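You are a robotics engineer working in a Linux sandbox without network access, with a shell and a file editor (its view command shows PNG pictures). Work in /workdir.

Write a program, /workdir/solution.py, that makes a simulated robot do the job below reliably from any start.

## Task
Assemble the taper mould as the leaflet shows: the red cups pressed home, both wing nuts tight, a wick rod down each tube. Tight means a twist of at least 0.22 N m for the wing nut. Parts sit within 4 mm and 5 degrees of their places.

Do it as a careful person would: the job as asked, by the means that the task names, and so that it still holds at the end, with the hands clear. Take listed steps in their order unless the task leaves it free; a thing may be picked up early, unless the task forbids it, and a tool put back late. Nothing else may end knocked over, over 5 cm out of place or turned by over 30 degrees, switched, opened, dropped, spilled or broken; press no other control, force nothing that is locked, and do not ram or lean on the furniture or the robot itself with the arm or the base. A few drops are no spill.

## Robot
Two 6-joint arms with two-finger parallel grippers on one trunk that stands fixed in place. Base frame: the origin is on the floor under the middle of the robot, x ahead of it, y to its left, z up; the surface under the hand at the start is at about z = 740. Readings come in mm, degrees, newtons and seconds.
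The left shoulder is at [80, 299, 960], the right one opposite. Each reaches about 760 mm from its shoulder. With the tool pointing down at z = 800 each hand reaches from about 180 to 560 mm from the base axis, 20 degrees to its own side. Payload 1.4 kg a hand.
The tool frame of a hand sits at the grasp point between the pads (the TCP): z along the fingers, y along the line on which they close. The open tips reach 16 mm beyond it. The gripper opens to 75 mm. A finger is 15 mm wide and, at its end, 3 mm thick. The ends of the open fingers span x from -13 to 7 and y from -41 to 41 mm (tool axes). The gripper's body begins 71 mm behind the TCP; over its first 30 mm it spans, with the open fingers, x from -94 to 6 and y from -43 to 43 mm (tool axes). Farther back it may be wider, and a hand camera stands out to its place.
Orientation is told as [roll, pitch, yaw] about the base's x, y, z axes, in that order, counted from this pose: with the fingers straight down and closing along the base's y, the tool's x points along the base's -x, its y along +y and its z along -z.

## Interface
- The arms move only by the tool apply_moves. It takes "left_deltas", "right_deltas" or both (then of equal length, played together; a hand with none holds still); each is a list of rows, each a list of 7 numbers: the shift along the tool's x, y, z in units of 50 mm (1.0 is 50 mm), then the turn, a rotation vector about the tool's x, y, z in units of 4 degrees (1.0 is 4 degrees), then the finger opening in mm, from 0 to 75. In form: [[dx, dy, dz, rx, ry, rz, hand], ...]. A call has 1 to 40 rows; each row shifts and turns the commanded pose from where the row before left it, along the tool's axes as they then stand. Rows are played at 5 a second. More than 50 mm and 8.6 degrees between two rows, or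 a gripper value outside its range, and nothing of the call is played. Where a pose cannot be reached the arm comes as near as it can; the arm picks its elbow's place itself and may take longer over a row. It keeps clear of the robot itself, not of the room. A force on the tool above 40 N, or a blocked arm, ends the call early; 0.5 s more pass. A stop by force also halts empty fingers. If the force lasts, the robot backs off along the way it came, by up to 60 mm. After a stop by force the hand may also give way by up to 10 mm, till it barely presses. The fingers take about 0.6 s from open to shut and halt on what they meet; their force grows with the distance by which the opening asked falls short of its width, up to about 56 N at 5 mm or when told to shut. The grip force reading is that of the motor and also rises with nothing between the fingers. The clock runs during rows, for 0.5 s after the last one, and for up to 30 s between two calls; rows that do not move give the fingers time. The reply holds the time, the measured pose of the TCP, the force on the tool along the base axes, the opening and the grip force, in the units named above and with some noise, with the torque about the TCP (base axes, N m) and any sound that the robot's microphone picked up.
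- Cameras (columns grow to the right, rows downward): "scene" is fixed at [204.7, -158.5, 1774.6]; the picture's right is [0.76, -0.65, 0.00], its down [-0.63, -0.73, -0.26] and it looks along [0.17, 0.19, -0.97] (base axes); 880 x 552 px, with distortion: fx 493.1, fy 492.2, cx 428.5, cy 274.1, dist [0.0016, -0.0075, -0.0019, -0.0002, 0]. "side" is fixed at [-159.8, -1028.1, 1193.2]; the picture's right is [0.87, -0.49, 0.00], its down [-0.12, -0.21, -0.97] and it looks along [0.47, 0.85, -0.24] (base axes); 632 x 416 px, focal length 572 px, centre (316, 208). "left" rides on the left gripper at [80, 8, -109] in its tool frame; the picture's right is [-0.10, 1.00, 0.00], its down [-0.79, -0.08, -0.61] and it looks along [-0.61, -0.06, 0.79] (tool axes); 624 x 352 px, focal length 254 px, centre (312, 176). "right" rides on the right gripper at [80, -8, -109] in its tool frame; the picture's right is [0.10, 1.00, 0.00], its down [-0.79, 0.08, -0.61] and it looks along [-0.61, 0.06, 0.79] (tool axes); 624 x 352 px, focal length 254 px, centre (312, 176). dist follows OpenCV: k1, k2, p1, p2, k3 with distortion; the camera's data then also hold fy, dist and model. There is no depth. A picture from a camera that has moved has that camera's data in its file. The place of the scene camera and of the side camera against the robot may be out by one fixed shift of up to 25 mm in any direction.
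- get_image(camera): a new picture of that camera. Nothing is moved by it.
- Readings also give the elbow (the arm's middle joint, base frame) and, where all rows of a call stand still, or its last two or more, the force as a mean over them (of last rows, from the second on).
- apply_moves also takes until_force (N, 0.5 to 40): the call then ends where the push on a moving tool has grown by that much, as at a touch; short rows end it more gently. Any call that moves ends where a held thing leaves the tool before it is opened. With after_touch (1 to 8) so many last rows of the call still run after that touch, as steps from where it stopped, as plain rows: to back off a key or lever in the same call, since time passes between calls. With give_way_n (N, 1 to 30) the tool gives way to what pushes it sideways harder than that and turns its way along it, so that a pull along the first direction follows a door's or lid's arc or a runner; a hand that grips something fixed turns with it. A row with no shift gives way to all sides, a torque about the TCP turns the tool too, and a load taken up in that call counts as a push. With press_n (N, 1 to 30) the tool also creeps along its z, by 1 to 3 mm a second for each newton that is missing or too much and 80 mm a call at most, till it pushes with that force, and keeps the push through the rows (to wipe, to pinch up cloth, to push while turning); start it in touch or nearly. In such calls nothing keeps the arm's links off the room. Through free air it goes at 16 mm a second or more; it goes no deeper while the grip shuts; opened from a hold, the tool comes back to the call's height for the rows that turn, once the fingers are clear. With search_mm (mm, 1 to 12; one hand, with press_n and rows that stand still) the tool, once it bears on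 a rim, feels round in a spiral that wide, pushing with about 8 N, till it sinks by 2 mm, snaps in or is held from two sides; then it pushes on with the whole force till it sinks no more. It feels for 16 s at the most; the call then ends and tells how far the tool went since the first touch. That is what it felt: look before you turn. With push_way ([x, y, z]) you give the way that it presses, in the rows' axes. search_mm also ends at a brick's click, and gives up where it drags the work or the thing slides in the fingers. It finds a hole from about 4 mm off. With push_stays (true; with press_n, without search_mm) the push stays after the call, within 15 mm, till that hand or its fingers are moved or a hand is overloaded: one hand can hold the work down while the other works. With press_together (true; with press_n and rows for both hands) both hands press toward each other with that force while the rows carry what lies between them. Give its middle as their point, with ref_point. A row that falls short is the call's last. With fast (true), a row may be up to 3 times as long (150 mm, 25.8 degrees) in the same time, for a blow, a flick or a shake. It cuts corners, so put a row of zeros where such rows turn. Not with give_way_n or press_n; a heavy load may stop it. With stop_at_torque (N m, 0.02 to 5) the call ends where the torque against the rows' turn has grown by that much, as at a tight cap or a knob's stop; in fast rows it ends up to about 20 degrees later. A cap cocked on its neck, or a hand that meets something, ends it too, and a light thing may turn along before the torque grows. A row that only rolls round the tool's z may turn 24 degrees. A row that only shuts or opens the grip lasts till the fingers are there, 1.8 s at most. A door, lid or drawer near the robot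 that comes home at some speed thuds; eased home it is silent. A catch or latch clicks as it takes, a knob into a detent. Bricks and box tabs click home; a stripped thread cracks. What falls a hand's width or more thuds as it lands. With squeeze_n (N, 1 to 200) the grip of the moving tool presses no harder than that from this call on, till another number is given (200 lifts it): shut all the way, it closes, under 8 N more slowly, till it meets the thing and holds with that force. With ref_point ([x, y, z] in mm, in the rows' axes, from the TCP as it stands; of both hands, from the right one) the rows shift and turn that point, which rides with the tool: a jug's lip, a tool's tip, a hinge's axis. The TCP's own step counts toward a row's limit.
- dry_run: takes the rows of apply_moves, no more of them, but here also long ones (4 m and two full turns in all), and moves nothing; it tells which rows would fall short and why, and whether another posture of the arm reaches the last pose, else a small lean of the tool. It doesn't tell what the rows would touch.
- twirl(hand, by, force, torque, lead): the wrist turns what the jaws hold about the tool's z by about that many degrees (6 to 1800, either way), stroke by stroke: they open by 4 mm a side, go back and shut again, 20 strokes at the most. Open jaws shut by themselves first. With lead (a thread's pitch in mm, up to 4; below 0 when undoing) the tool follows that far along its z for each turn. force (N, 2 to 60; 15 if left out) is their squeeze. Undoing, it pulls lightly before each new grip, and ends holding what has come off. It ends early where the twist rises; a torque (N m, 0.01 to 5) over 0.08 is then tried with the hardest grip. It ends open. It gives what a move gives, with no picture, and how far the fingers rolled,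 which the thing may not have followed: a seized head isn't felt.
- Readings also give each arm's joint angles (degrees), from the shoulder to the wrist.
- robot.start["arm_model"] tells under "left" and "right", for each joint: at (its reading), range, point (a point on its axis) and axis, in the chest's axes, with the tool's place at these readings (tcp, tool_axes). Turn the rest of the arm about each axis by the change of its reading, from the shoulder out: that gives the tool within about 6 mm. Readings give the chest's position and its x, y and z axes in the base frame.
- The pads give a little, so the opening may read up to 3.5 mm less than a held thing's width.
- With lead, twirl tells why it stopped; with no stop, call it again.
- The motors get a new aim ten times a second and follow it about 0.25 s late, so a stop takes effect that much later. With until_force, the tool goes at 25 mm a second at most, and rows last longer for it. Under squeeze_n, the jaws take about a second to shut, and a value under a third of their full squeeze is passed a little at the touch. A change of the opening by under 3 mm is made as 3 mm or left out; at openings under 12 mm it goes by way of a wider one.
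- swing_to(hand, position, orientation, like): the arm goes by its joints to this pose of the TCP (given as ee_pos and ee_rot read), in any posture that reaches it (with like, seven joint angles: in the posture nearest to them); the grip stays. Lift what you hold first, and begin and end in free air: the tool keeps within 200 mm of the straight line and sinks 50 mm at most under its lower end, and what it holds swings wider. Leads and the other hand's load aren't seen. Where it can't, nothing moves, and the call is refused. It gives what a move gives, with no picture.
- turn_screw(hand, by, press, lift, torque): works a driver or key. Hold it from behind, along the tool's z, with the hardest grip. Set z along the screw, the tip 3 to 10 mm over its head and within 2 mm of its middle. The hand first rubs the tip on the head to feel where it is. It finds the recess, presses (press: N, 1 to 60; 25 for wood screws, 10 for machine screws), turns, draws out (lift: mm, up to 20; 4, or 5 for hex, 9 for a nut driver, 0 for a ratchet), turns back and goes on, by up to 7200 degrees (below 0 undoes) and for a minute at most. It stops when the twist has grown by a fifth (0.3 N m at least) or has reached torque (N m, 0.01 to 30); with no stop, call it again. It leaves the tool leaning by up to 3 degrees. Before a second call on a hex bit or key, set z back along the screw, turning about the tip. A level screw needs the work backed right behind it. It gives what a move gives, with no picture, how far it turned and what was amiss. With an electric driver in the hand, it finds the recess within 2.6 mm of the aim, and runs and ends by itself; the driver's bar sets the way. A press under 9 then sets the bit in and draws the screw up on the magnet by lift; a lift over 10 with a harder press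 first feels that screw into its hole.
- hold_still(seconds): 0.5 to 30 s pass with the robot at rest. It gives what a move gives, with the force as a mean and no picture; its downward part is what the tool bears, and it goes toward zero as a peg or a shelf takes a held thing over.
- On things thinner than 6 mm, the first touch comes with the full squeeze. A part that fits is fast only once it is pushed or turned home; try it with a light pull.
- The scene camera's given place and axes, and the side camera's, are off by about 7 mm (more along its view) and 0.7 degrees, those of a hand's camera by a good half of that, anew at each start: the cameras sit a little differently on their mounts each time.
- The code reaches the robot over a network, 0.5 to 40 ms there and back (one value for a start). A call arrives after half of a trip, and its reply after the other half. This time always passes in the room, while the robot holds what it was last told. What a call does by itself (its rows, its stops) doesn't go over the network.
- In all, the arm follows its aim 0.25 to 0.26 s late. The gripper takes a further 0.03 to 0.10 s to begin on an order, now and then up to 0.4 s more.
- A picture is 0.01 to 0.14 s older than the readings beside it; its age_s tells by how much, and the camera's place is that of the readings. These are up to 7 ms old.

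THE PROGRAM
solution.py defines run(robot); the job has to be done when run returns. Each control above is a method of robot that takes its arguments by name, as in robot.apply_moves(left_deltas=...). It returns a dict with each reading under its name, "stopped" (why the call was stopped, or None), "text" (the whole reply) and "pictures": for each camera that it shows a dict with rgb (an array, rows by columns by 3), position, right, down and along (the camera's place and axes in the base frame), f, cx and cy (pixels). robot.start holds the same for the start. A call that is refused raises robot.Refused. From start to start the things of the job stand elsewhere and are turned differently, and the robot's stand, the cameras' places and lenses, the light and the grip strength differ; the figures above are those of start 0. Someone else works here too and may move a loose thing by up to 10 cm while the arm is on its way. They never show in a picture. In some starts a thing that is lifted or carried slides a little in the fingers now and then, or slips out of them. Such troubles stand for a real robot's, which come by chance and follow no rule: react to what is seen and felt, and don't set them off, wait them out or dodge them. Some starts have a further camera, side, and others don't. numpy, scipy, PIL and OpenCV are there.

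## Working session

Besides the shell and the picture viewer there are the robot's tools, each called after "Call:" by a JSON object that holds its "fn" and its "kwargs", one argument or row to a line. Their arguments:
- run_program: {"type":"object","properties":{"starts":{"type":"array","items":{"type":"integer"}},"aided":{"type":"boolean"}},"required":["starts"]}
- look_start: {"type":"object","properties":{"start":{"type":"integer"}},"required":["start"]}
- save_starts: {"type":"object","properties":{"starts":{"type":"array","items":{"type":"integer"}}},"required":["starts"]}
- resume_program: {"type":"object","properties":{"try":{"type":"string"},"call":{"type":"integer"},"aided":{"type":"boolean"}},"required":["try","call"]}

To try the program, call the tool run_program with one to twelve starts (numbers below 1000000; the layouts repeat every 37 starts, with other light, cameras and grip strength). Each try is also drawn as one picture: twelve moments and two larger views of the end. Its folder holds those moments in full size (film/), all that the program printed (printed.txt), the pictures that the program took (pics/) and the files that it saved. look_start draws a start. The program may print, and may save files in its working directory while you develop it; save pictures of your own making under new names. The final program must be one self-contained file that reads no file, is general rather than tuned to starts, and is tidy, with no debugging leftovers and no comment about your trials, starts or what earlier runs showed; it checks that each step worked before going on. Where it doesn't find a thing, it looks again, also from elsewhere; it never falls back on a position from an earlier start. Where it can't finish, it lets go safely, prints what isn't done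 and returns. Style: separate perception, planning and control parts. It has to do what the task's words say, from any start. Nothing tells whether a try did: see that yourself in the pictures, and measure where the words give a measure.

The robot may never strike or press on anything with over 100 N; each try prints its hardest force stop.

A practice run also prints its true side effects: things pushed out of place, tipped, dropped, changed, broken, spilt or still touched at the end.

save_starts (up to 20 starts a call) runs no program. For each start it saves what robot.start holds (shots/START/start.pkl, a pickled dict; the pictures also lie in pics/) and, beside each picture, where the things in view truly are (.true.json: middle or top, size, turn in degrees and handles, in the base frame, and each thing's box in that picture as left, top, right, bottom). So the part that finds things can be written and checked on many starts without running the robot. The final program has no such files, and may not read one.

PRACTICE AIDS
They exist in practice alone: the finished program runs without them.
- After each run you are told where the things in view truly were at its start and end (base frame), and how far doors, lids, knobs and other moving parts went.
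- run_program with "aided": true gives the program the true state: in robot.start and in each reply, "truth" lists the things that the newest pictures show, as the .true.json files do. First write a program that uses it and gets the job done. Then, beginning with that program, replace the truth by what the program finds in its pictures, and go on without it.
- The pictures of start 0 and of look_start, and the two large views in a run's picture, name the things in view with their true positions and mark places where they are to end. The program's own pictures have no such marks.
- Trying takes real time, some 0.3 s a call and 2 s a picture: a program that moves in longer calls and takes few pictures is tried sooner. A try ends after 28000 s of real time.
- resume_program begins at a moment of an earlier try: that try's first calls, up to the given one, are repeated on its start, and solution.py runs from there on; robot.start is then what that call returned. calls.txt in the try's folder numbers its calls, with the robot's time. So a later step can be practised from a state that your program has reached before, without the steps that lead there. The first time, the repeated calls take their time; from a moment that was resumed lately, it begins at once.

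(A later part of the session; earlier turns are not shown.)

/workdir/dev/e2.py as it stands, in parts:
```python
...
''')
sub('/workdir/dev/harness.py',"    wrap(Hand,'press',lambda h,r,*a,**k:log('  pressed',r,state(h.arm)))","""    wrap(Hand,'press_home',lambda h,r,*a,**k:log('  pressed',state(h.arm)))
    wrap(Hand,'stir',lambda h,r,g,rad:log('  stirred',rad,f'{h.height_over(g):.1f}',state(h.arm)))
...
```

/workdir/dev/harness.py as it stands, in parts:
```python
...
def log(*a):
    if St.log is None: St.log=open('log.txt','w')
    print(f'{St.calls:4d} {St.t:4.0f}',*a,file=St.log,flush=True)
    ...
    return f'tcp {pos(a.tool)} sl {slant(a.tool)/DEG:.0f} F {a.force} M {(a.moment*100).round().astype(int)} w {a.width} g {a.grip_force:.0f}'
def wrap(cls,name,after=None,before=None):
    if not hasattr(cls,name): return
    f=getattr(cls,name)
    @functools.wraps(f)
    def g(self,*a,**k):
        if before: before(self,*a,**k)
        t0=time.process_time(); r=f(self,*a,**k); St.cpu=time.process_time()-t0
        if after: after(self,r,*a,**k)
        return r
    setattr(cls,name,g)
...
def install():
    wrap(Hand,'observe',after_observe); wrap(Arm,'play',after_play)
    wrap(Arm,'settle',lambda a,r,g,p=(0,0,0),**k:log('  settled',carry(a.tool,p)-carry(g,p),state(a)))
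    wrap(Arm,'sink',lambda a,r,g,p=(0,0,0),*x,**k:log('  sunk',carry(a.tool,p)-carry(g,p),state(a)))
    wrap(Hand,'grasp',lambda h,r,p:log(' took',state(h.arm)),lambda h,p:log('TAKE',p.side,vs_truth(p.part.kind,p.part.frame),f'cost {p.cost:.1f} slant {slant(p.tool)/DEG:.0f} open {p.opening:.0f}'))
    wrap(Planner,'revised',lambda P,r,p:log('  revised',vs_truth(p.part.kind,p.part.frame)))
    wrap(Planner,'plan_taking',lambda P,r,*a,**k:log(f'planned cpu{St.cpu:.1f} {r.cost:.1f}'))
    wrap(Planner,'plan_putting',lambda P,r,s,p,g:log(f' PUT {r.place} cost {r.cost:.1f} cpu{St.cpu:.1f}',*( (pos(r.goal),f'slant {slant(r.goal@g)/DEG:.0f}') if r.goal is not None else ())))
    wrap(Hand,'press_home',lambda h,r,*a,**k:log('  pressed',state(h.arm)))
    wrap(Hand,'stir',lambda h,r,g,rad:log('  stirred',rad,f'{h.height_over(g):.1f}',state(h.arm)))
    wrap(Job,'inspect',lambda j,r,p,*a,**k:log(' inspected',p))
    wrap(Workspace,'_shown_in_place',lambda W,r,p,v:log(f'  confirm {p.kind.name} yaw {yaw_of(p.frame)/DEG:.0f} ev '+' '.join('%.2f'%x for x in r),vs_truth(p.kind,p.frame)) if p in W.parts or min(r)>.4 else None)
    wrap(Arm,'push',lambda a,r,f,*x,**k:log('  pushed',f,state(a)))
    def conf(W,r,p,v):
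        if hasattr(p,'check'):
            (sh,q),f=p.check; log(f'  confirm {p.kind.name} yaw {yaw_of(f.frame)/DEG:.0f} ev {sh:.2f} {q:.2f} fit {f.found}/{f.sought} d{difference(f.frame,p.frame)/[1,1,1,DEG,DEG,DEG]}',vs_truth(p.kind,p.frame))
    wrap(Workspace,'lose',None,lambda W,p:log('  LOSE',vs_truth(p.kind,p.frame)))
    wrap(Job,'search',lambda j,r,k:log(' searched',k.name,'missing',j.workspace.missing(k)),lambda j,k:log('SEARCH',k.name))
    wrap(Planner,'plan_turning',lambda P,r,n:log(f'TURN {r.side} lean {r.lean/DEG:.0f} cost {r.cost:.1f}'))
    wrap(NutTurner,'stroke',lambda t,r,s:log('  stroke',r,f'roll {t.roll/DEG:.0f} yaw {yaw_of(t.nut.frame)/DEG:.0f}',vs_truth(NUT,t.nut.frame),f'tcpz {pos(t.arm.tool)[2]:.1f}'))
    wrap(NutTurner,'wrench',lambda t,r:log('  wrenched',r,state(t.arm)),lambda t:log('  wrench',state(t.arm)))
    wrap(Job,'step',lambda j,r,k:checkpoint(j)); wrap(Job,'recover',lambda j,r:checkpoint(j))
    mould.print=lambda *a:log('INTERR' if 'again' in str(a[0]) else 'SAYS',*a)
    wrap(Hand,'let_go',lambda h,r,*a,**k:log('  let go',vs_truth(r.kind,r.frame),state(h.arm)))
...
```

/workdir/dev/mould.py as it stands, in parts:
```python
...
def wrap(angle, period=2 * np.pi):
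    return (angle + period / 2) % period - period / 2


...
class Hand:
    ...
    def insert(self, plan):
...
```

Call:
{"fn": "run_program", "kwargs": {
  "starts": [111,112,113,117,122,127,146,119,145,124,114,118],
  "aided": true
}}

```text
start 111: the program ran to its end; ended at 87 s after 45 calls; force stops 0; side effects: tip cup1 is still touched; picture: runs/024_start111/film.png
truly, at the start (base frame, mm): mould tube middle [367.0, 179.0, 794.0], turned 23.0 degrees; wick rod middle [364.0, -290.0, 810.0], turned -90.0 degrees; mould tube middle [372.0, 121.0, 794.0], turned 68.0 degrees; wick rod middle [434.0, -291.0, 810.0], turned -90.0 degrees; mould tube middle [458.0, 365.0, 794.0], turned 141.0 degrees; wick rod middle [504.0, -290.0, 810.0], turned -90.0 degrees; mould tube middle [506.0, 271.0, 794.0], turned 41.0 degrees; wick rod middle [576.0, -290.0, 810.0], turned -90.0 degrees; guide plate middle [587.0, 30.0, 771.0], turned -90.0 degrees; tip cup middle [461.0, 443.0, 756.0], turned -175.0 degrees; tip cup middle [371.0, 288.0, 768.0], turned -156.0 degrees; tip cup middle [323.0, 5.0, 768.0], turned -21.0 degrees; tip cup middle [658.0, 273.0, 756.0], turned 88.0 degrees; wing nut middle [371.0, -221.0, 760.0], turned -45.0 degrees; wing nut middle [563.0, -155.0, 760.0], turned -54.0 degrees; mould base middle [460.0, 30.0, 812.0], turned -90.0 degrees
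truly, at the end (base frame, mm): mould tube middle [367.0, 179.0, 794.0], turned 23.0 degrees; wick rod middle [364.0, -290.0, 810.0], turned -90.0 degrees; mould tube middle [372.0, 121.0, 794.0], turned 68.0 degrees; wick rod middle [434.0, -291.0, 810.0], turned -90.0 degrees; mould tube middle [458.0, 365.0, 794.0], turned 141.0 degrees; wick rod middle [504.0, -290.0, 810.0], turned -90.0 degrees; mould tube middle [506.0, 271.0, 794.0], turned 41.0 degrees; wick rod middle [576.0, -290.0, 810.0], turned -90.0 degrees; guide plate middle [587.0, 30.0, 771.0], turned -90.0 degrees; tip cup middle [461.0, 443.0, 756.0], turned -175.0 degrees; tip cup middle [372.0, 288.0, 797.0], turned -156.0 degrees; tip cup middle [323.0, 5.0, 768.0], turned -21.0 degrees; tip cup middle [658.0, 273.0, 756.0], turned 88.0 degrees; wing nut middle [371.0, -221.0, 760.0], turned -45.0 degrees; wing nut middle [563.0, -155.0, 760.0], turned -54.0 degrees; mould base middle [460.0, 30.0, 812.0], turned -90.0 degrees
TypeError('install.<locals>.<lambda>() takes 5 positional arguments but 6 were given')

start 112: the program ran to its end; ended at 95 s after 47 calls; force stops 0; side effects: tip cup0 is still touched; picture: runs/024_start112/film.png
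truly, at the start (base frame, mm): mould tube middle [460.0, 295.0, 794.0], turned -152.0 degrees; wick rod middle [414.0, -289.0, 810.0], turned -90.0 degrees; mould tube middle [586.0, 313.0, 794.0], turned 76.0 degrees; wick rod middle [484.0, -290.0, 810.0], turned -90.0 degrees; mould tube middle [390.0, 279.0, 794.0], turned 2.0 degrees; wick rod middle [554.0, -290.0, 810.0], turned -90.0 degrees; mould tube middle [389.0, 194.0, 794.0], turned 97.0 degrees; wick rod middle [626.0, -290.0, 810.0], turned -90.0 degrees; guide plate middle [637.0, 30.0, 771.0], turned -90.0 degrees; tip cup middle [369.0, -12.0, 768.0], turned 64.0 degrees; tip cup middle [634.0, 403.0, 768.0], turned 69.0 degrees; tip cup middle [609.0, 223.0, 768.0], turned -141.0 degrees; tip cup middle [463.0, 237.0, 768.0], turned -94.0 degrees; wing nut middle [612.0, -204.0, 760.0], turned -168.0 degrees; wing nut middle [507.0, -204.0, 760.0], turned -63.0 degrees
truly, at the end (base frame, mm): mould tube middle [460.0, 295.0, 794.0], turned -152.0 degrees; wick rod middle [414.0, -289.0, 810.0], turned -90.0 degrees; mould tube middle [586.0, 313.0, 794.0], turned 76.0 degrees; wick rod middle [484.0, -290.0, 810.0], turned -90.0 degrees; mould tube middle [390.0, 279.0, 794.0], turned 2.0 degrees; wick rod middle [554.0, -290.0, 810.0], turned -90.0 degrees; mould tube middle [389.0, 194.0, 794.0], turned 97.0 degrees; wick rod middle [626.0, -290.0, 810.0], turned -90.0 degrees; guide plate middle [637.0, 30.0, 771.0], turned -90.0 degrees; tip cup middle [368.0, -11.0, 794.0], turned 64.0 degrees; tip cup middle [634.0, 403.0, 768.0], turned 69.0 degrees; tip cup middle [609.0, 223.0, 768.0], turned -141.0 degrees; tip cup middle [463.0, 237.0, 768.0], turned -94.0 degrees; wing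 nut middle [612.0, -204.0, 760.0], turned -168.0 degrees; wing nut middle [507.0, -204.0, 760.0], turned -63.0 degrees; mould base middle [510.0, 30.0, 812.0], turned -90.0 degrees
TypeError('install.<locals>.<lambda>() takes 5 positional arguments but 6 were given')

start 113: the program ran to its end; ended at 86 s after 45 calls; force stops 0; side effects: tip cup1 is still touched; picture: runs/024_start113/film.png
truly, at the start (base frame, mm): mould tube middle [269.0, 94.0, 752.0], turned 89.0 degrees; wick rod middle [364.0, -340.0, 810.0], turned -90.0 degrees; mould tube middle [524.0, 239.0, 794.0], turned -31.0 degrees; wick rod middle [434.0, -341.0, 810.0], turned -90.0 degrees; mould tube middle [447.0, 244.0, 794.0], turned 161.0 degrees; wick rod middle [504.0, -340.0, 810.0], turned -90.0 degrees; mould tube middle [620.0, 319.0, 794.0], turned 99.0 degrees; wick rod middle [576.0, -340.0, 810.0], turned -90.0 degrees; guide plate middle [587.0, -20.0, 771.0], turned -90.0 degrees; tip cup middle [326.0, 178.0, 768.0], turned 16.0 degrees; tip cup middle [359.0, 24.0, 768.0], turned 128.0 degrees; tip cup middle [469.0, 196.0, 768.0], turned -77.0 degrees; tip cup middle [397.0, 349.0, 768.0], turned -74.0 degrees; wing nut middle [473.0, -415.0, 748.0], turned 29.0 degrees; wing nut middle [498.0, -275.0, 760.0], turned 78.0 degrees; mould base middle [460.0, -20.0, 812.0], turned -90.0 degrees
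truly, at the end (base frame, mm): mould tube middle [269.0, 94.0, 752.0], turned 89.0 degrees; wick rod middle [364.0, -340.0, 810.0], turned -90.0 degrees; mould tube middle [524.0, 239.0, 794.0], turned -31.0 degrees; wick rod middle [434.0, -341.0, 810.0], turned -90.0 degrees; mould tube middle [447.0, 244.0, 794.0], turned 161.0 degrees; wick rod middle [504.0, -340.0, 810.0], turned -90.0 degrees; mould tube middle [620.0, 319.0, 794.0], turned 99.0 degrees; wick rod middle [576.0, -340.0, 810.0], turned -90.0 degrees; guide plate middle [587.0, -20.0, 771.0], turned -90.0 degrees; tip cup middle [326.0, 178.0, 768.0], turned 16.0 degrees; tip cup middle [359.0, 24.0, 795.0], turned 127.0 degrees; tip cup middle [469.0, 196.0, 768.0], turned -77.0 degrees; tip cup middle [397.0, 349.0, 768.0], turned -74.0 degrees; wing nut middle [473.0, -415.0, 748.0], turned 29.0 degrees; wing nut middle [498.0, -275.0, 760.0], turned 78.0 degrees; mould base middle [460.0, -20.0, 812.0], turned -90.0 degrees
TypeError('install.<locals>.<lambda>() takes 5 positional arguments but 6 were given')

start 117: the program ran to its end; ended at 89 s after 46 calls; force stops 0; side effects: tip cup1 is still touched; picture: runs/024_start117/film.png
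truly, at the start (base frame, mm): mould tube middle [433.0, 252.0, 794.0], turned -153.0 degrees; wick rod middle [414.0, -440.0, 810.0], turned -90.0 degrees; mould tube middle [368.0, -34.0, 794.0], turned 147.0 degrees; wick rod middle [484.0, -441.0, 810.0], turned -90.0 degrees; mould tube middle [521.0, 205.0, 794.0], turned -105.0 degrees; wick rod middle [554.0, -440.0, 810.0], turned -90.0 degrees; mould tube middle [598.0, 209.0, 794.0], turned 17.0 degrees; wick rod middle [626.0, -441.0, 810.0], turned -90.0 degrees; guide plate middle [637.0, -120.0, 771.0], turned -90.0 degrees; tip cup middle [479.0, 149.0, 768.0], turned -45.0 degrees; tip cup middle [421.0, 26.0, 768.0], turned 15.0 degrees; tip cup middle [393.0, 173.0, 768.0], turned 28.0 degrees; tip cup middle [551.0, 142.0, 768.0], turned 61.0 degrees; wing nut middle [426.0, -389.0, 760.0], turned -112.0 degrees; wing nut middle [479.0, -396.0, 760.0], turned -13.0 degrees
truly, at the end (base frame, mm): mould tube middle [433.0, 252.0, 794.0], turned -153.0 degrees; wick rod middle [414.0, -440.0, 810.0], turned -90.0 degrees; mould tube middle [368.0, -34.0, 794.0], turned 147.0 degrees; wick rod middle [484.0, -441.0, 810.0], turned -90.0 degrees; mould tube middle [521.0, 205.0, 794.0], turned -105.0 degrees; wick rod middle [554.0, -440.0, 810.0], turned -90.0 degrees; mould tube middle [598.0, 209.0, 794.0], turned 17.0 degrees; wick rod middle [626.0, -441.0, 810.0], turned -90.0 degrees; guide plate middle [637.0, -120.0, 771.0], turned -90.0 degrees; tip cup middle [479.0, 149.0, 768.0], turned -45.0 degrees; tip cup middle [420.0, 24.0, 793.0], turned 15.0 degrees; tip cup middle [393.0, 173.0, 768.0], turned 28.0 degrees; tip cup middle [551.0, 142.0, 768.0], turned 61.0 degrees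; wing nut middle [426.0, -389.0, 760.0], turned -112.0 degrees; wing nut middle [479.0, -396.0, 760.0], turned -13.0 degrees; mould base middle [510.0, -120.0, 812.0], turned -90.0 degrees
TypeError('install.<locals>.<lambda>() takes 5 positional arguments but 6 were given')

start 122: the program ran to its end; ended at 84 s after 45 calls; force stops 0; side effects: tip cup3 is still touched; picture: runs/024_start122/film.png
truly, at the start (base frame, mm): mould tube middle [339.0, 403.0, 752.0], turned 5.0 degrees; wick rod middle [314.0, -340.0, 810.0], turned -90.0 degrees; mould tube middle [512.0, 340.0, 794.0], turned -84.0 degrees; wick rod middle [384.0, -341.0, 810.0], turned -90.0 degrees; mould tube middle [239.0, 410.0, 752.0], turned 2.0 degrees; wick rod middle [454.0, -340.0, 810.0], turned -90.0 degrees; mould tube middle [576.0, 256.0, 794.0], turned 147.0 degrees; wick rod middle [526.0, -340.0, 810.0], turned -90.0 degrees; guide plate middle [537.0, -20.0, 771.0], turned -90.0 degrees; tip cup middle [424.0, 289.0, 768.0], turned 147.0 degrees; tip cup middle [267.0, 116.0, 768.0], turned 45.0 degrees; tip cup middle [292.0, 214.0, 768.0], turned 93.0 degrees; tip cup middle [307.0, -15.0, 768.0], turned -31.0 degrees; wing nut middle [291.0, -399.0, 757.0], turned -75.0 degrees; wing nut middle [421.0, -209.0, 760.0], turned 57.0 degrees; mould base middle [410.0, -20.0, 812.0], turned -90.0 degrees
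truly, at the end (base frame, mm): mould tube middle [339.0, 403.0, 752.0], turned 5.0 degrees; wick rod middle [314.0, -340.0, 810.0], turned -90.0 degrees; mould tube middle [512.0, 340.0, 794.0], turned -84.0 degrees; wick rod middle [384.0, -341.0, 810.0], turned -90.0 degrees; mould tube middle [239.0, 410.0, 752.0], turned 2.0 degrees; wick rod middle [454.0, -340.0, 810.0], turned -90.0 degrees; mould tube middle [576.0, 256.0, 794.0], turned 147.0 degrees; wick rod middle [526.0, -340.0, 810.0], turned -90.0 degrees; guide plate middle [537.0, -20.0, 771.0], turned -90.0 degrees; tip cup middle [424.0, 289.0, 768.0], turned 147.0 degrees; tip cup middle [267.0, 116.0, 768.0], turned 45.0 degrees; tip cup middle [292.0, 214.0, 768.0], turned 93.0 degrees; tip cup middle [306.0, -15.0, 795.0], turned -30.0 degrees; wing nut middle [291.0, -399.0, 757.0], turned -75.0 degrees; wing nut middle [421.0, -209.0, 760.0], turned 57.0 degrees; mould base middle [410.0, -20.0, 812.0], turned -90.0 degrees
TypeError('install.<locals>.<lambda>() takes 5 positional arguments but 6 were given')

start 127: the program ran to its end; ended at 89 s after 45 calls; force stops 0; side effects: tip cup2 is still touched; picture: runs/024_start127/film.png
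truly, at the start (base frame, mm): mould tube middle [524.0, 286.0, 794.0], turned 101.0 degrees; wick rod middle [364.0, -289.0, 810.0], turned -90.0 degrees; mould tube middle [319.0, 143.0, 794.0], turned 165.0 degrees; wick rod middle [434.0, -290.0, 810.0], turned -90.0 degrees; mould tube middle [342.0, 459.0, 752.0], turned 2.0 degrees; wick rod middle [504.0, -290.0, 810.0], turned -90.0 degrees; mould tube middle [543.0, 383.0, 794.0], turned 6.0 degrees; wick rod middle [576.0, -290.0, 810.0], turned -90.0 degrees; guide plate middle [587.0, 30.0, 771.0], turned -90.0 degrees; tip cup middle [342.0, 70.0, 768.0], turned 96.0 degrees; tip cup middle [464.0, 314.0, 768.0], turned 95.0 degrees; tip cup middle [332.0, 253.0, 768.0], turned 84.0 degrees; tip cup middle [338.0, 193.0, 768.0], turned 142.0 degrees; wing nut middle [472.0, -251.0, 760.0], turned -107.0 degrees; wing nut middle [464.0, -183.0, 760.0], turned -115.0 degrees; mould base middle [460.0, 30.0, 812.0], turned -90.0 degrees
truly, at the end (base frame, mm): mould tube middle [524.0, 286.0, 794.0], turned 101.0 degrees; wick rod middle [364.0, -289.0, 810.0], turned -90.0 degrees; mould tube middle [319.0, 143.0, 794.0], turned 165.0 degrees; wick rod middle [434.0, -290.0, 810.0], turned -90.0 degrees; mould tube middle [342.0, 459.0, 752.0], turned 2.0 degrees; wick rod middle [504.0, -290.0, 810.0], turned -90.0 degrees; mould tube middle [543.0, 383.0, 794.0], turned 6.0 degrees; wick rod middle [576.0, -290.0, 810.0], turned -90.0 degrees; guide plate middle [587.0, 30.0, 771.0], turned -90.0 degrees; tip cup middle [342.0, 70.0, 768.0], turned 96.0 degrees; tip cup middle [464.0, 314.0, 768.0], turned 95.0 degrees; tip cup middle [333.0, 254.0, 797.0], turned 84.0 degrees; tip cup middle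 [338.0, 193.0, 768.0], turned 142.0 degrees; wing nut middle [472.0, -251.0, 760.0], turned -107.0 degrees; wing nut middle [464.0, -183.0, 760.0], turned -115.0 degrees; mould base middle [460.0, 30.0, 812.0], turned -90.0 degrees
TypeError('install.<locals>.<lambda>() takes 5 positional arguments but 6 were given')

start 146: the program ran to its end; ended at 82 s after 44 calls; force stops 0; side effects: tip cup0 is still touched; picture: runs/024_start146/film.png
truly, at the start (base frame, mm): mould tube middle [529.0, 267.0, 794.0], turned -77.0 degrees; wick rod middle [364.0, -339.0, 810.0], turned -90.0 degrees; mould tube middle [428.0, 237.0, 794.0], turned 47.0 degrees; wick rod middle [434.0, -340.0, 810.0], turned -90.0 degrees; mould tube middle [358.0, 337.0, 794.0], turned -175.0 degrees; wick rod middle [504.0, -340.0, 810.0], turned -90.0 degrees; mould tube middle [582.0, 358.0, 794.0], turned 92.0 degrees; wick rod middle [576.0, -340.0, 810.0], turned -90.0 degrees; guide plate middle [587.0, -20.0, 771.0], turned -90.0 degrees; tip cup middle [352.0, -123.0, 768.0], turned -5.0 degrees; tip cup middle [286.0, 239.0, 756.0], turned 88.0 degrees; tip cup middle [410.0, 355.0, 768.0], turned 169.0 degrees; tip cup middle [311.0, 134.0, 768.0], turned 175.0 degrees; wing nut middle [453.0, -269.0, 760.0], turned 77.0 degrees; wing nut middle [359.0, -391.0, 760.0], turned -8.0 degrees
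truly, at the end (base frame, mm): mould tube middle [529.0, 267.0, 794.0], turned -77.0 degrees; wick rod middle [364.0, -339.0, 810.0], turned -90.0 degrees; mould tube middle [428.0, 237.0, 794.0], turned 47.0 degrees; wick rod middle [434.0, -340.0, 810.0], turned -90.0 degrees; mould tube middle [358.0, 337.0, 794.0], turned -175.0 degrees; wick rod middle [504.0, -340.0, 810.0], turned -90.0 degrees; mould tube middle [582.0, 358.0, 794.0], turned 92.0 degrees; wick rod middle [576.0, -340.0, 810.0], turned -90.0 degrees; guide plate middle [587.0, -20.0, 771.0], turned -90.0 degrees; tip cup middle [351.0, -123.0, 795.0], turned -5.0 degrees; tip cup middle [286.0, 239.0, 756.0], turned 88.0 degrees; tip cup middle [410.0, 355.0, 768.0], turned 169.0 degrees; tip cup middle [311.0, 134.0, 768.0], turned 175.0 degrees; wing nut middle [453.0, -269.0, 760.0], turned 77.0 degrees; wing nut middle [359.0, -391.0, 760.0], turned -8.0 degrees; green work board middle [470.0, -20.0, 769.0], turned -90.0 degrees
TypeError('install.<locals>.<lambda>() takes 5 positional arguments but 6 were given')

start 119: the program ran to its end; ended at 94 s after 47 calls; force stops 0; side effects: tip cup2 is still touched; picture: runs/024_start119/film.png
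truly, at the start (base frame, mm): mould tube middle [365.0, 79.0, 794.0], turned 164.0 degrees; wick rod middle [364.0, -340.0, 810.0], turned -90.0 degrees; mould tube middle [316.0, 180.0, 794.0], turned -88.0 degrees; wick rod middle [434.0, -341.0, 810.0], turned -90.0 degrees; mould tube middle [601.0, 313.0, 794.0], turned 175.0 degrees; wick rod middle [504.0, -340.0, 810.0], turned -90.0 degrees; mould tube middle [378.0, 238.0, 794.0], turned 101.0 degrees; wick rod middle [576.0, -340.0, 810.0], turned -90.0 degrees; guide plate middle [587.0, -20.0, 771.0], turned -90.0 degrees; tip cup middle [313.0, -101.0, 768.0], turned -5.0 degrees; tip cup middle [606.0, 396.0, 756.0], turned -1.0 degrees; tip cup middle [507.0, 245.0, 768.0], turned 91.0 degrees; tip cup middle [662.0, 235.0, 756.0], turned -97.0 degrees; wing nut middle [443.0, -230.0, 760.0], turned 21.0 degrees; wing nut middle [517.0, -415.0, 750.0], turned 60.0 degrees; mould base middle [460.0, -20.0, 812.0], turned -90.0 degrees
truly, at the end (base frame, mm): mould tube middle [365.0, 79.0, 794.0], turned 164.0 degrees; wick rod middle [364.0, -340.0, 810.0], turned -90.0 degrees; mould tube middle [316.0, 180.0, 794.0], turned -88.0 degrees; wick rod middle [434.0, -341.0, 810.0], turned -90.0 degrees; mould tube middle [601.0, 313.0, 794.0], turned 175.0 degrees; wick rod middle [504.0, -340.0, 810.0], turned -90.0 degrees; mould tube middle [378.0, 238.0, 794.0], turned 101.0 degrees; wick rod middle [576.0, -340.0, 810.0], turned -90.0 degrees; guide plate middle [587.0, -20.0, 771.0], turned -90.0 degrees; tip cup middle [313.0, -101.0, 768.0], turned -5.0 degrees; tip cup middle [606.0, 396.0, 756.0], turned -1.0 degrees; tip cup middle [504.0, 245.0, 794.0], turned 92.0 degrees; tip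 cup middle [662.0, 235.0, 756.0], turned -97.0 degrees; wing nut middle [443.0, -230.0, 760.0], turned 21.0 degrees; wing nut middle [517.0, -415.0, 750.0], turned 60.0 degrees; mould base middle [460.0, -20.0, 812.0], turned -90.0 degrees
TypeError('install.<locals>.<lambda>() takes 5 positional arguments but 6 were given')

start 145: the program ran to its end; ended at 92 s after 47 calls; force stops 0; side effects: tip cup0 is still touched; picture: runs/024_start145/film.png
truly, at the start (base frame, mm): mould tube middle [517.0, 453.0, 794.0], turned 116.0 degrees; wick rod middle [414.0, -240.0, 810.0], turned -90.0 degrees; mould tube middle [465.0, 378.0, 794.0], turned -99.0 degrees; wick rod middle [484.0, -241.0, 810.0], turned -90.0 degrees; mould tube middle [412.0, 203.0, 794.0], turned 124.0 degrees; wick rod middle [554.0, -240.0, 810.0], turned -90.0 degrees; mould tube middle [577.0, 403.0, 794.0], turned 145.0 degrees; wick rod middle [626.0, -241.0, 810.0], turned -90.0 degrees; guide plate middle [637.0, 80.0, 771.0], turned -90.0 degrees; tip cup middle [364.0, 344.0, 768.0], turned -145.0 degrees; tip cup middle [448.0, 324.0, 768.0], turned -69.0 degrees; tip cup middle [570.0, 277.0, 768.0], turned -100.0 degrees; tip cup middle [648.0, 380.0, 768.0], turned -12.0 degrees; wing nut middle [573.0, -295.0, 757.0], turned 103.0 degrees; wing nut middle [517.0, -156.0, 760.0], turned -35.0 degrees; mould base middle [510.0, 80.0, 812.0], turned -90.0 degrees
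truly, at the end (base frame, mm): mould tube middle [517.0, 453.0, 794.0], turned 116.0 degrees; wick rod middle [414.0, -240.0, 810.0], turned -90.0 degrees; mould tube middle [465.0, 378.0, 794.0], turned -99.0 degrees; wick rod middle [484.0, -241.0, 810.0], turned -90.0 degrees; mould tube middle [412.0, 203.0, 794.0], turned 124.0 degrees; wick rod middle [554.0, -240.0, 810.0], turned -90.0 degrees; mould tube middle [577.0, 403.0, 794.0], turned 145.0 degrees; wick rod middle [626.0, -241.0, 810.0], turned -90.0 degrees; guide plate middle [637.0, 80.0, 771.0], turned -90.0 degrees; tip cup middle [365.0, 345.0, 796.0], turned -145.0 degrees; tip cup middle [448.0, 324.0, 768.0], turned -69.0 degrees; tip cup middle [570.0, 277.0, 768.0], turned -100.0 degrees; tip cup middle [648.0, 380.0, 768.0], turned -12.0 degrees; wing nut middle [573.0, -295.0, 757.0], turned 103.0 degrees; wing nut middle [517.0, -156.0, 760.0], turned -35.0 degrees; mould base middle [510.0, 80.0, 812.0], turned -90.0 degrees
TypeError('install.<locals>.<lambda>() takes 5 positional arguments but 6 were given')

start 124: the program ran to its end; ended at 88 s after 46 calls; force stops 0; side effects: tip cup0 is still touched; picture: runs/024_start124/film.png
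truly, at the start (base frame, mm): mould tube middle [382.0, 27.0, 794.0], turned 39.0 degrees; wick rod middle [414.0, -339.0, 810.0], turned -90.0 degrees; mould tube middle [411.0, 208.0, 794.0], turned -151.0 degrees; wick rod middle [484.0, -340.0, 810.0], turned -90.0 degrees; mould tube middle [318.0, 153.0, 752.0], turned -70.0 degrees; wick rod middle [554.0, -340.0, 810.0], turned -90.0 degrees; mould tube middle [585.0, 244.0, 794.0], turned 144.0 degrees; wick rod middle [626.0, -340.0, 810.0], turned -90.0 degrees; guide plate middle [637.0, -20.0, 771.0], turned -90.0 degrees; tip cup middle [402.0, 97.0, 768.0], turned 73.0 degrees; tip cup middle [659.0, 197.0, 768.0], turned 67.0 degrees; tip cup middle [433.0, 319.0, 768.0], turned -23.0 degrees; tip cup middle [326.0, 310.0, 756.0], turned -91.0 degrees; wing nut middle [442.0, -407.0, 750.0], turned 163.0 degrees; wing nut middle [558.0, -237.0, 760.0], turned 25.0 degrees; mould base middle [510.0, -20.0, 812.0], turned -90.0 degrees
truly, at the end (base frame, mm): mould tube middle [382.0, 27.0, 794.0], turned 39.0 degrees; wick rod middle [414.0, -339.0, 810.0], turned -90.0 degrees; mould tube middle [411.0, 208.0, 794.0], turned -151.0 degrees; wick rod middle [484.0, -340.0, 810.0], turned -90.0 degrees; mould tube middle [318.0, 153.0, 752.0], turned -70.0 degrees; wick rod middle [554.0, -340.0, 810.0], turned -90.0 degrees; mould tube middle [585.0, 244.0, 794.0], turned 144.0 degrees; wick rod middle [626.0, -340.0, 810.0], turned -90.0 degrees; guide plate middle [637.0, -20.0, 771.0], turned -90.0 degrees; tip cup middle [400.0, 97.0, 792.0], turned 74.0 degrees; tip cup middle [659.0, 197.0, 768.0], turned 67.0 degrees; tip cup middle [433.0, 319.0, 768.0], turned -23.0 degrees; tip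 cup middle [326.0, 310.0, 756.0], turned -91.0 degrees; wing nut middle [442.0, -407.0, 750.0], turned 163.0 degrees; wing nut middle [558.0, -237.0, 760.0], turned 25.0 degrees; mould base middle [510.0, -20.0, 812.0], turned -90.0 degrees
TypeError('install.<locals>.<lambda>() takes 5 positional arguments but 6 were given')

start 114: the program ran to its end; ended at 88 s after 46 calls; force stops 0; side effects: tip cup1 is still touched; picture: runs/024_start114/film.png
truly, at the start (base frame, mm): mould tube middle [386.0, 38.0, 794.0], turned -176.0 degrees; wick rod middle [414.0, -339.0, 810.0], turned -90.0 degrees; mould tube middle [305.0, 35.0, 752.0], turned -93.0 degrees; wick rod middle [484.0, -340.0, 810.0], turned -90.0 degrees; mould tube middle [316.0, 216.0, 752.0], turned -89.0 degrees; wick rod middle [554.0, -340.0, 810.0], turned -90.0 degrees; mould tube middle [421.0, 150.0, 794.0], turned 128.0 degrees; wick rod middle [626.0, -340.0, 810.0], turned -90.0 degrees; guide plate middle [637.0, -20.0, 771.0], turned -90.0 degrees; tip cup middle [613.0, 159.0, 768.0], turned -177.0 degrees; tip cup middle [404.0, -92.0, 768.0], turned -124.0 degrees; tip cup middle [503.0, 213.0, 768.0], turned -19.0 degrees; tip cup middle [529.0, 385.0, 756.0], turned 2.0 degrees; wing nut middle [536.0, -217.0, 760.0], turned -39.0 degrees; wing nut middle [635.0, -232.0, 760.0], turned -76.0 degrees; mould base middle [510.0, -20.0, 812.0], turned -90.0 degrees
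truly, at the end (base frame, mm): mould tube middle [386.0, 38.0, 794.0], turned -176.0 degrees; wick rod middle [414.0, -339.0, 810.0], turned -90.0 degrees; mould tube middle [305.0, 35.0, 752.0], turned -93.0 degrees; wick rod middle [484.0, -340.0, 810.0], turned -90.0 degrees; mould tube middle [316.0, 216.0, 752.0], turned -89.0 degrees; wick rod middle [554.0, -340.0, 810.0], turned -90.0 degrees; mould tube middle [421.0, 150.0, 794.0], turned 128.0 degrees; wick rod middle [626.0, -340.0, 810.0], turned -90.0 degrees; guide plate middle [637.0, -20.0, 771.0], turned -90.0 degrees; tip cup middle [613.0, 159.0, 768.0], turned -177.0 degrees; tip cup middle [403.0, -93.0, 794.0], turned -124.0 degrees; tip cup middle [503.0, 213.0, 768.0], turned -19.0 degrees; tip cup middle [529.0, 385.0, 756.0], turned 2.0 degrees; wing nut middle [536.0, -217.0, 760.0], turned -39.0 degrees; wing nut middle [635.0, -232.0, 760.0], turned -76.0 degrees; mould base middle [510.0, -20.0, 812.0], turned -90.0 degrees
TypeError('install.<locals>.<lambda>() takes 5 positional arguments but 6 were given')

start 118: the program ran to its end; ended at 91 s after 47 calls; force stops 0; side effects: tip cup1 is still touched; picture: runs/024_start118/film.png
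truly, at the start (base frame, mm): mould tube middle [643.0, 371.0, 794.0], turned 28.0 degrees; wick rod middle [414.0, -240.0, 810.0], turned -90.0 degrees; mould tube middle [435.0, 222.0, 794.0], turned 167.0 degrees; wick rod middle [484.0, -241.0, 810.0], turned -90.0 degrees; mould tube middle [407.0, 271.0, 794.0], turned -56.0 degrees; wick rod middle [554.0, -240.0, 810.0], turned -90.0 degrees; mould tube middle [491.0, 337.0, 794.0], turned -167.0 degrees; wick rod middle [626.0, -241.0, 810.0], turned -90.0 degrees; guide plate middle [637.0, 80.0, 771.0], turned -90.0 degrees; tip cup middle [649.0, 496.0, 756.0], turned 2.0 degrees; tip cup middle [369.0, 346.0, 768.0], turned -88.0 degrees; tip cup middle [364.0, 107.0, 768.0], turned 69.0 degrees; tip cup middle [372.0, 173.0, 768.0], turned 151.0 degrees; wing nut middle [420.0, -181.0, 760.0], turned 65.0 degrees; wing nut middle [480.0, -172.0, 760.0], turned -153.0 degrees
truly, at the end (base frame, mm): mould tube middle [643.0, 371.0, 794.0], turned 28.0 degrees; wick rod middle [414.0, -240.0, 810.0], turned -90.0 degrees; mould tube middle [435.0, 222.0, 794.0], turned 167.0 degrees; wick rod middle [484.0, -241.0, 810.0], turned -90.0 degrees; mould tube middle [407.0, 271.0, 794.0], turned -56.0 degrees; wick rod middle [554.0, -240.0, 810.0], turned -90.0 degrees; mould tube middle [491.0, 337.0, 794.0], turned -167.0 degrees; wick rod middle [626.0, -241.0, 810.0], turned -90.0 degrees; guide plate middle [637.0, 80.0, 771.0], turned -90.0 degrees; tip cup middle [649.0, 496.0, 756.0], turned 2.0 degrees; tip cup middle [366.0, 346.0, 796.0], turned -89.0 degrees; tip cup middle [364.0, 107.0, 768.0], turned 69.0 degrees; tip cup middle [372.0, 173.0, 768.0], turned 151.0 degrees; wing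 nut middle [420.0, -181.0, 760.0], turned 65.0 degrees; wing nut middle [480.0, -172.0, 760.0], turned -153.0 degrees; mould base middle [510.0, 80.0, 812.0], turned -90.0 degrees
TypeError('install.<locals>.<lambda>() takes 5 positional arguments but 6 were given')
```

```bash
cd /workdir/dev; python3 - <<'EOF'
s=open('harness.py').read()
s=s.replace("lambda P,r,s,p,g:log(f' PUT","lambda P,r,s,p,g,*a:log(f' PUT")
s=s.replace("        if before: before(self,*a,**k)\n","        if before: safe(before,self,*a,**k)\n").replace("        if after: after(self,r,*a,**k)\n","        if after: safe(after,self,r,*a,**k)\n")
s=s.replace("def wrap(cls,name","def safe(f,*a,**k):\n    try: f(*a,**k)\n    except Exception as e: log('LOGERR',repr(e))\ndef wrap(cls,name")
open('harness.py','w').write(s)
EOF
python3 -m pyflakes mould.py 2>&1 | head; python3 - <<'EOF'
import ast,builtins,sys
sys.path.insert(0,'/workdir/dev')
import mould,symtable
src=open('/workdir/dev/mould.py').read()
def walk(t):
    for s in t.get_symbols():
        if s.is_global() and s.is_referenced() and not hasattr(mould,s.get_name()) and not hasattr(builtins,s.get_name()): print('undefined',s.get_name(),t.get_name())
    for c in t.get_children(): walk(c)
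walk(symtable.symtable(src,'m','exec'))
T=ast.parse(src); defined={n.name for n in ast.walk(T) if isinstance(n,(ast.FunctionDef,ast.ClassDef))}|{n.attr for n in ast.walk(T) if isinstance(n,ast.Attribute) and isinstance(n.ctx,ast.Store)}|{n.id for n in ast.walk(T) if isinstance(n,ast.Name) and isinstance(n.ctx,ast.Store)}
import numpy as np,cv2
print({n.attr for n in ast.walk(T) if isinstance(n,ast.Attribute)}-defined-set(dir(np))-set(dir(cv2))-set(dir(np.ndarray))-set(dir(list))-set(dir(dict))-set(dir(str)))
used={n.id for n in ast.walk(T) if isinstance(n,ast.Name) and isinstance(n.ctx,ast.Load)}|{n.attr for n in ast.walk(T) if isinstance(n,ast.Attribute) and isinstance(n.ctx,ast.Load)}
print('unused',defined-used)
EOF
cat ../tmp/pall.txt | grep -E "FAIL|NOPUT"
```

```text
python3.13: No module named pyflakes
undefined y top
undefined x top
undefined radius top
undefined top top
undefined i top
undefined j top
undefined z top
undefined back top
undefined skew top
{'from_rotvec', 'simplices', 'apply_moves', 'Refused', 'from_euler', 'as_rotvec', 'default_rng', 'swing_to', 'equations', 'get_image', 'uniform', 'as_euler', 'from_matrix', 'as_matrix', 'neighbors', 'integers', 'svd', 'inv', 'lstsq', 'at', 'multivariate_normal'}
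unused {'_', '__getitem__', '__post_init__', 'grip_force', 'wrap', '__init__'}
4 [510 -20] C: r8>8 l15>15 l30>30 l49>49sL l38>42s l22>23 T: l15>15 l23>23 r30>30 l38>38 P: r22>22 sk22 off63s[104 -42]-90 r33>33 sk14 off43 N: r0>0sL r48>45s l15>15 FAIL[([46, -247], 119)] R: r45>45#3 r38>38#2 r30>30#1 r38>38#0 7s
5 [ 460 -120] C: r0>0 r0>0 r0>0 l15>15 T: r0>0 l23>23 l38>53 FAIL[([214, 395], 90)] P: r20>20 sk14 off1 N: r40>42s r0>0 r8>8sL r48>45s l15>15 R: r23>23#3 r15>15#2 r15>15#1 r30>30#0 5s
24 [510  80] C: l8>8 l8>8 l0>0 l30>50s l30>30 T: l15>15 l15>15 l38>38 l38>53 P: l22>22 sk22 off63s[104  42]90 l33>33 sk14 off43 N: r17>17sL r48>45s l7>8 FAIL[([89, -269], 119)] R: l45>45#3 r45>45#0 l38>38#2 r53>53#1 r45>45#0 5s
25 [410 -70] C: l0>0 r0>0 l8>8 l38>40sL r22>23sL l45>45 T: l0>0 l8>8 l15>15 FAIL[([-191, 185], 90)] P: r15>15 sk0 off0 N: r12>12sL r48>39s l0>0 r16>16sL l48>45s r0>0 R: r23>23#3 r15>15#2 r8>8#1 r8>8#0 9s
32 [510 -70] C: r8>8 r23>23 l23>23 l38>38 T: l23>23 l38>38 l45>45 l53>53 P: r22>22 sk22 off63s[104 -42]-90 r33>33 sk14 off43 N: r0>0sL r48>45s r7>8 FAIL[([121, -249], 119)] R: r38>38#3 r30>30#2 r30>30#1 r45>45#0 4s
33 [510  30] C: l8>8 l15>15 l23>23 l38>38 T: l15>15 l23>23 l23>23 FAIL[([219, 254], 90)] P: l22>22 sk22 off123 N: r36>41s l8>8 l44>34sL r48>45s r15>15 R: r53>53#3 r45>45#2 r38>38#1 r38>38#0 5s
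```

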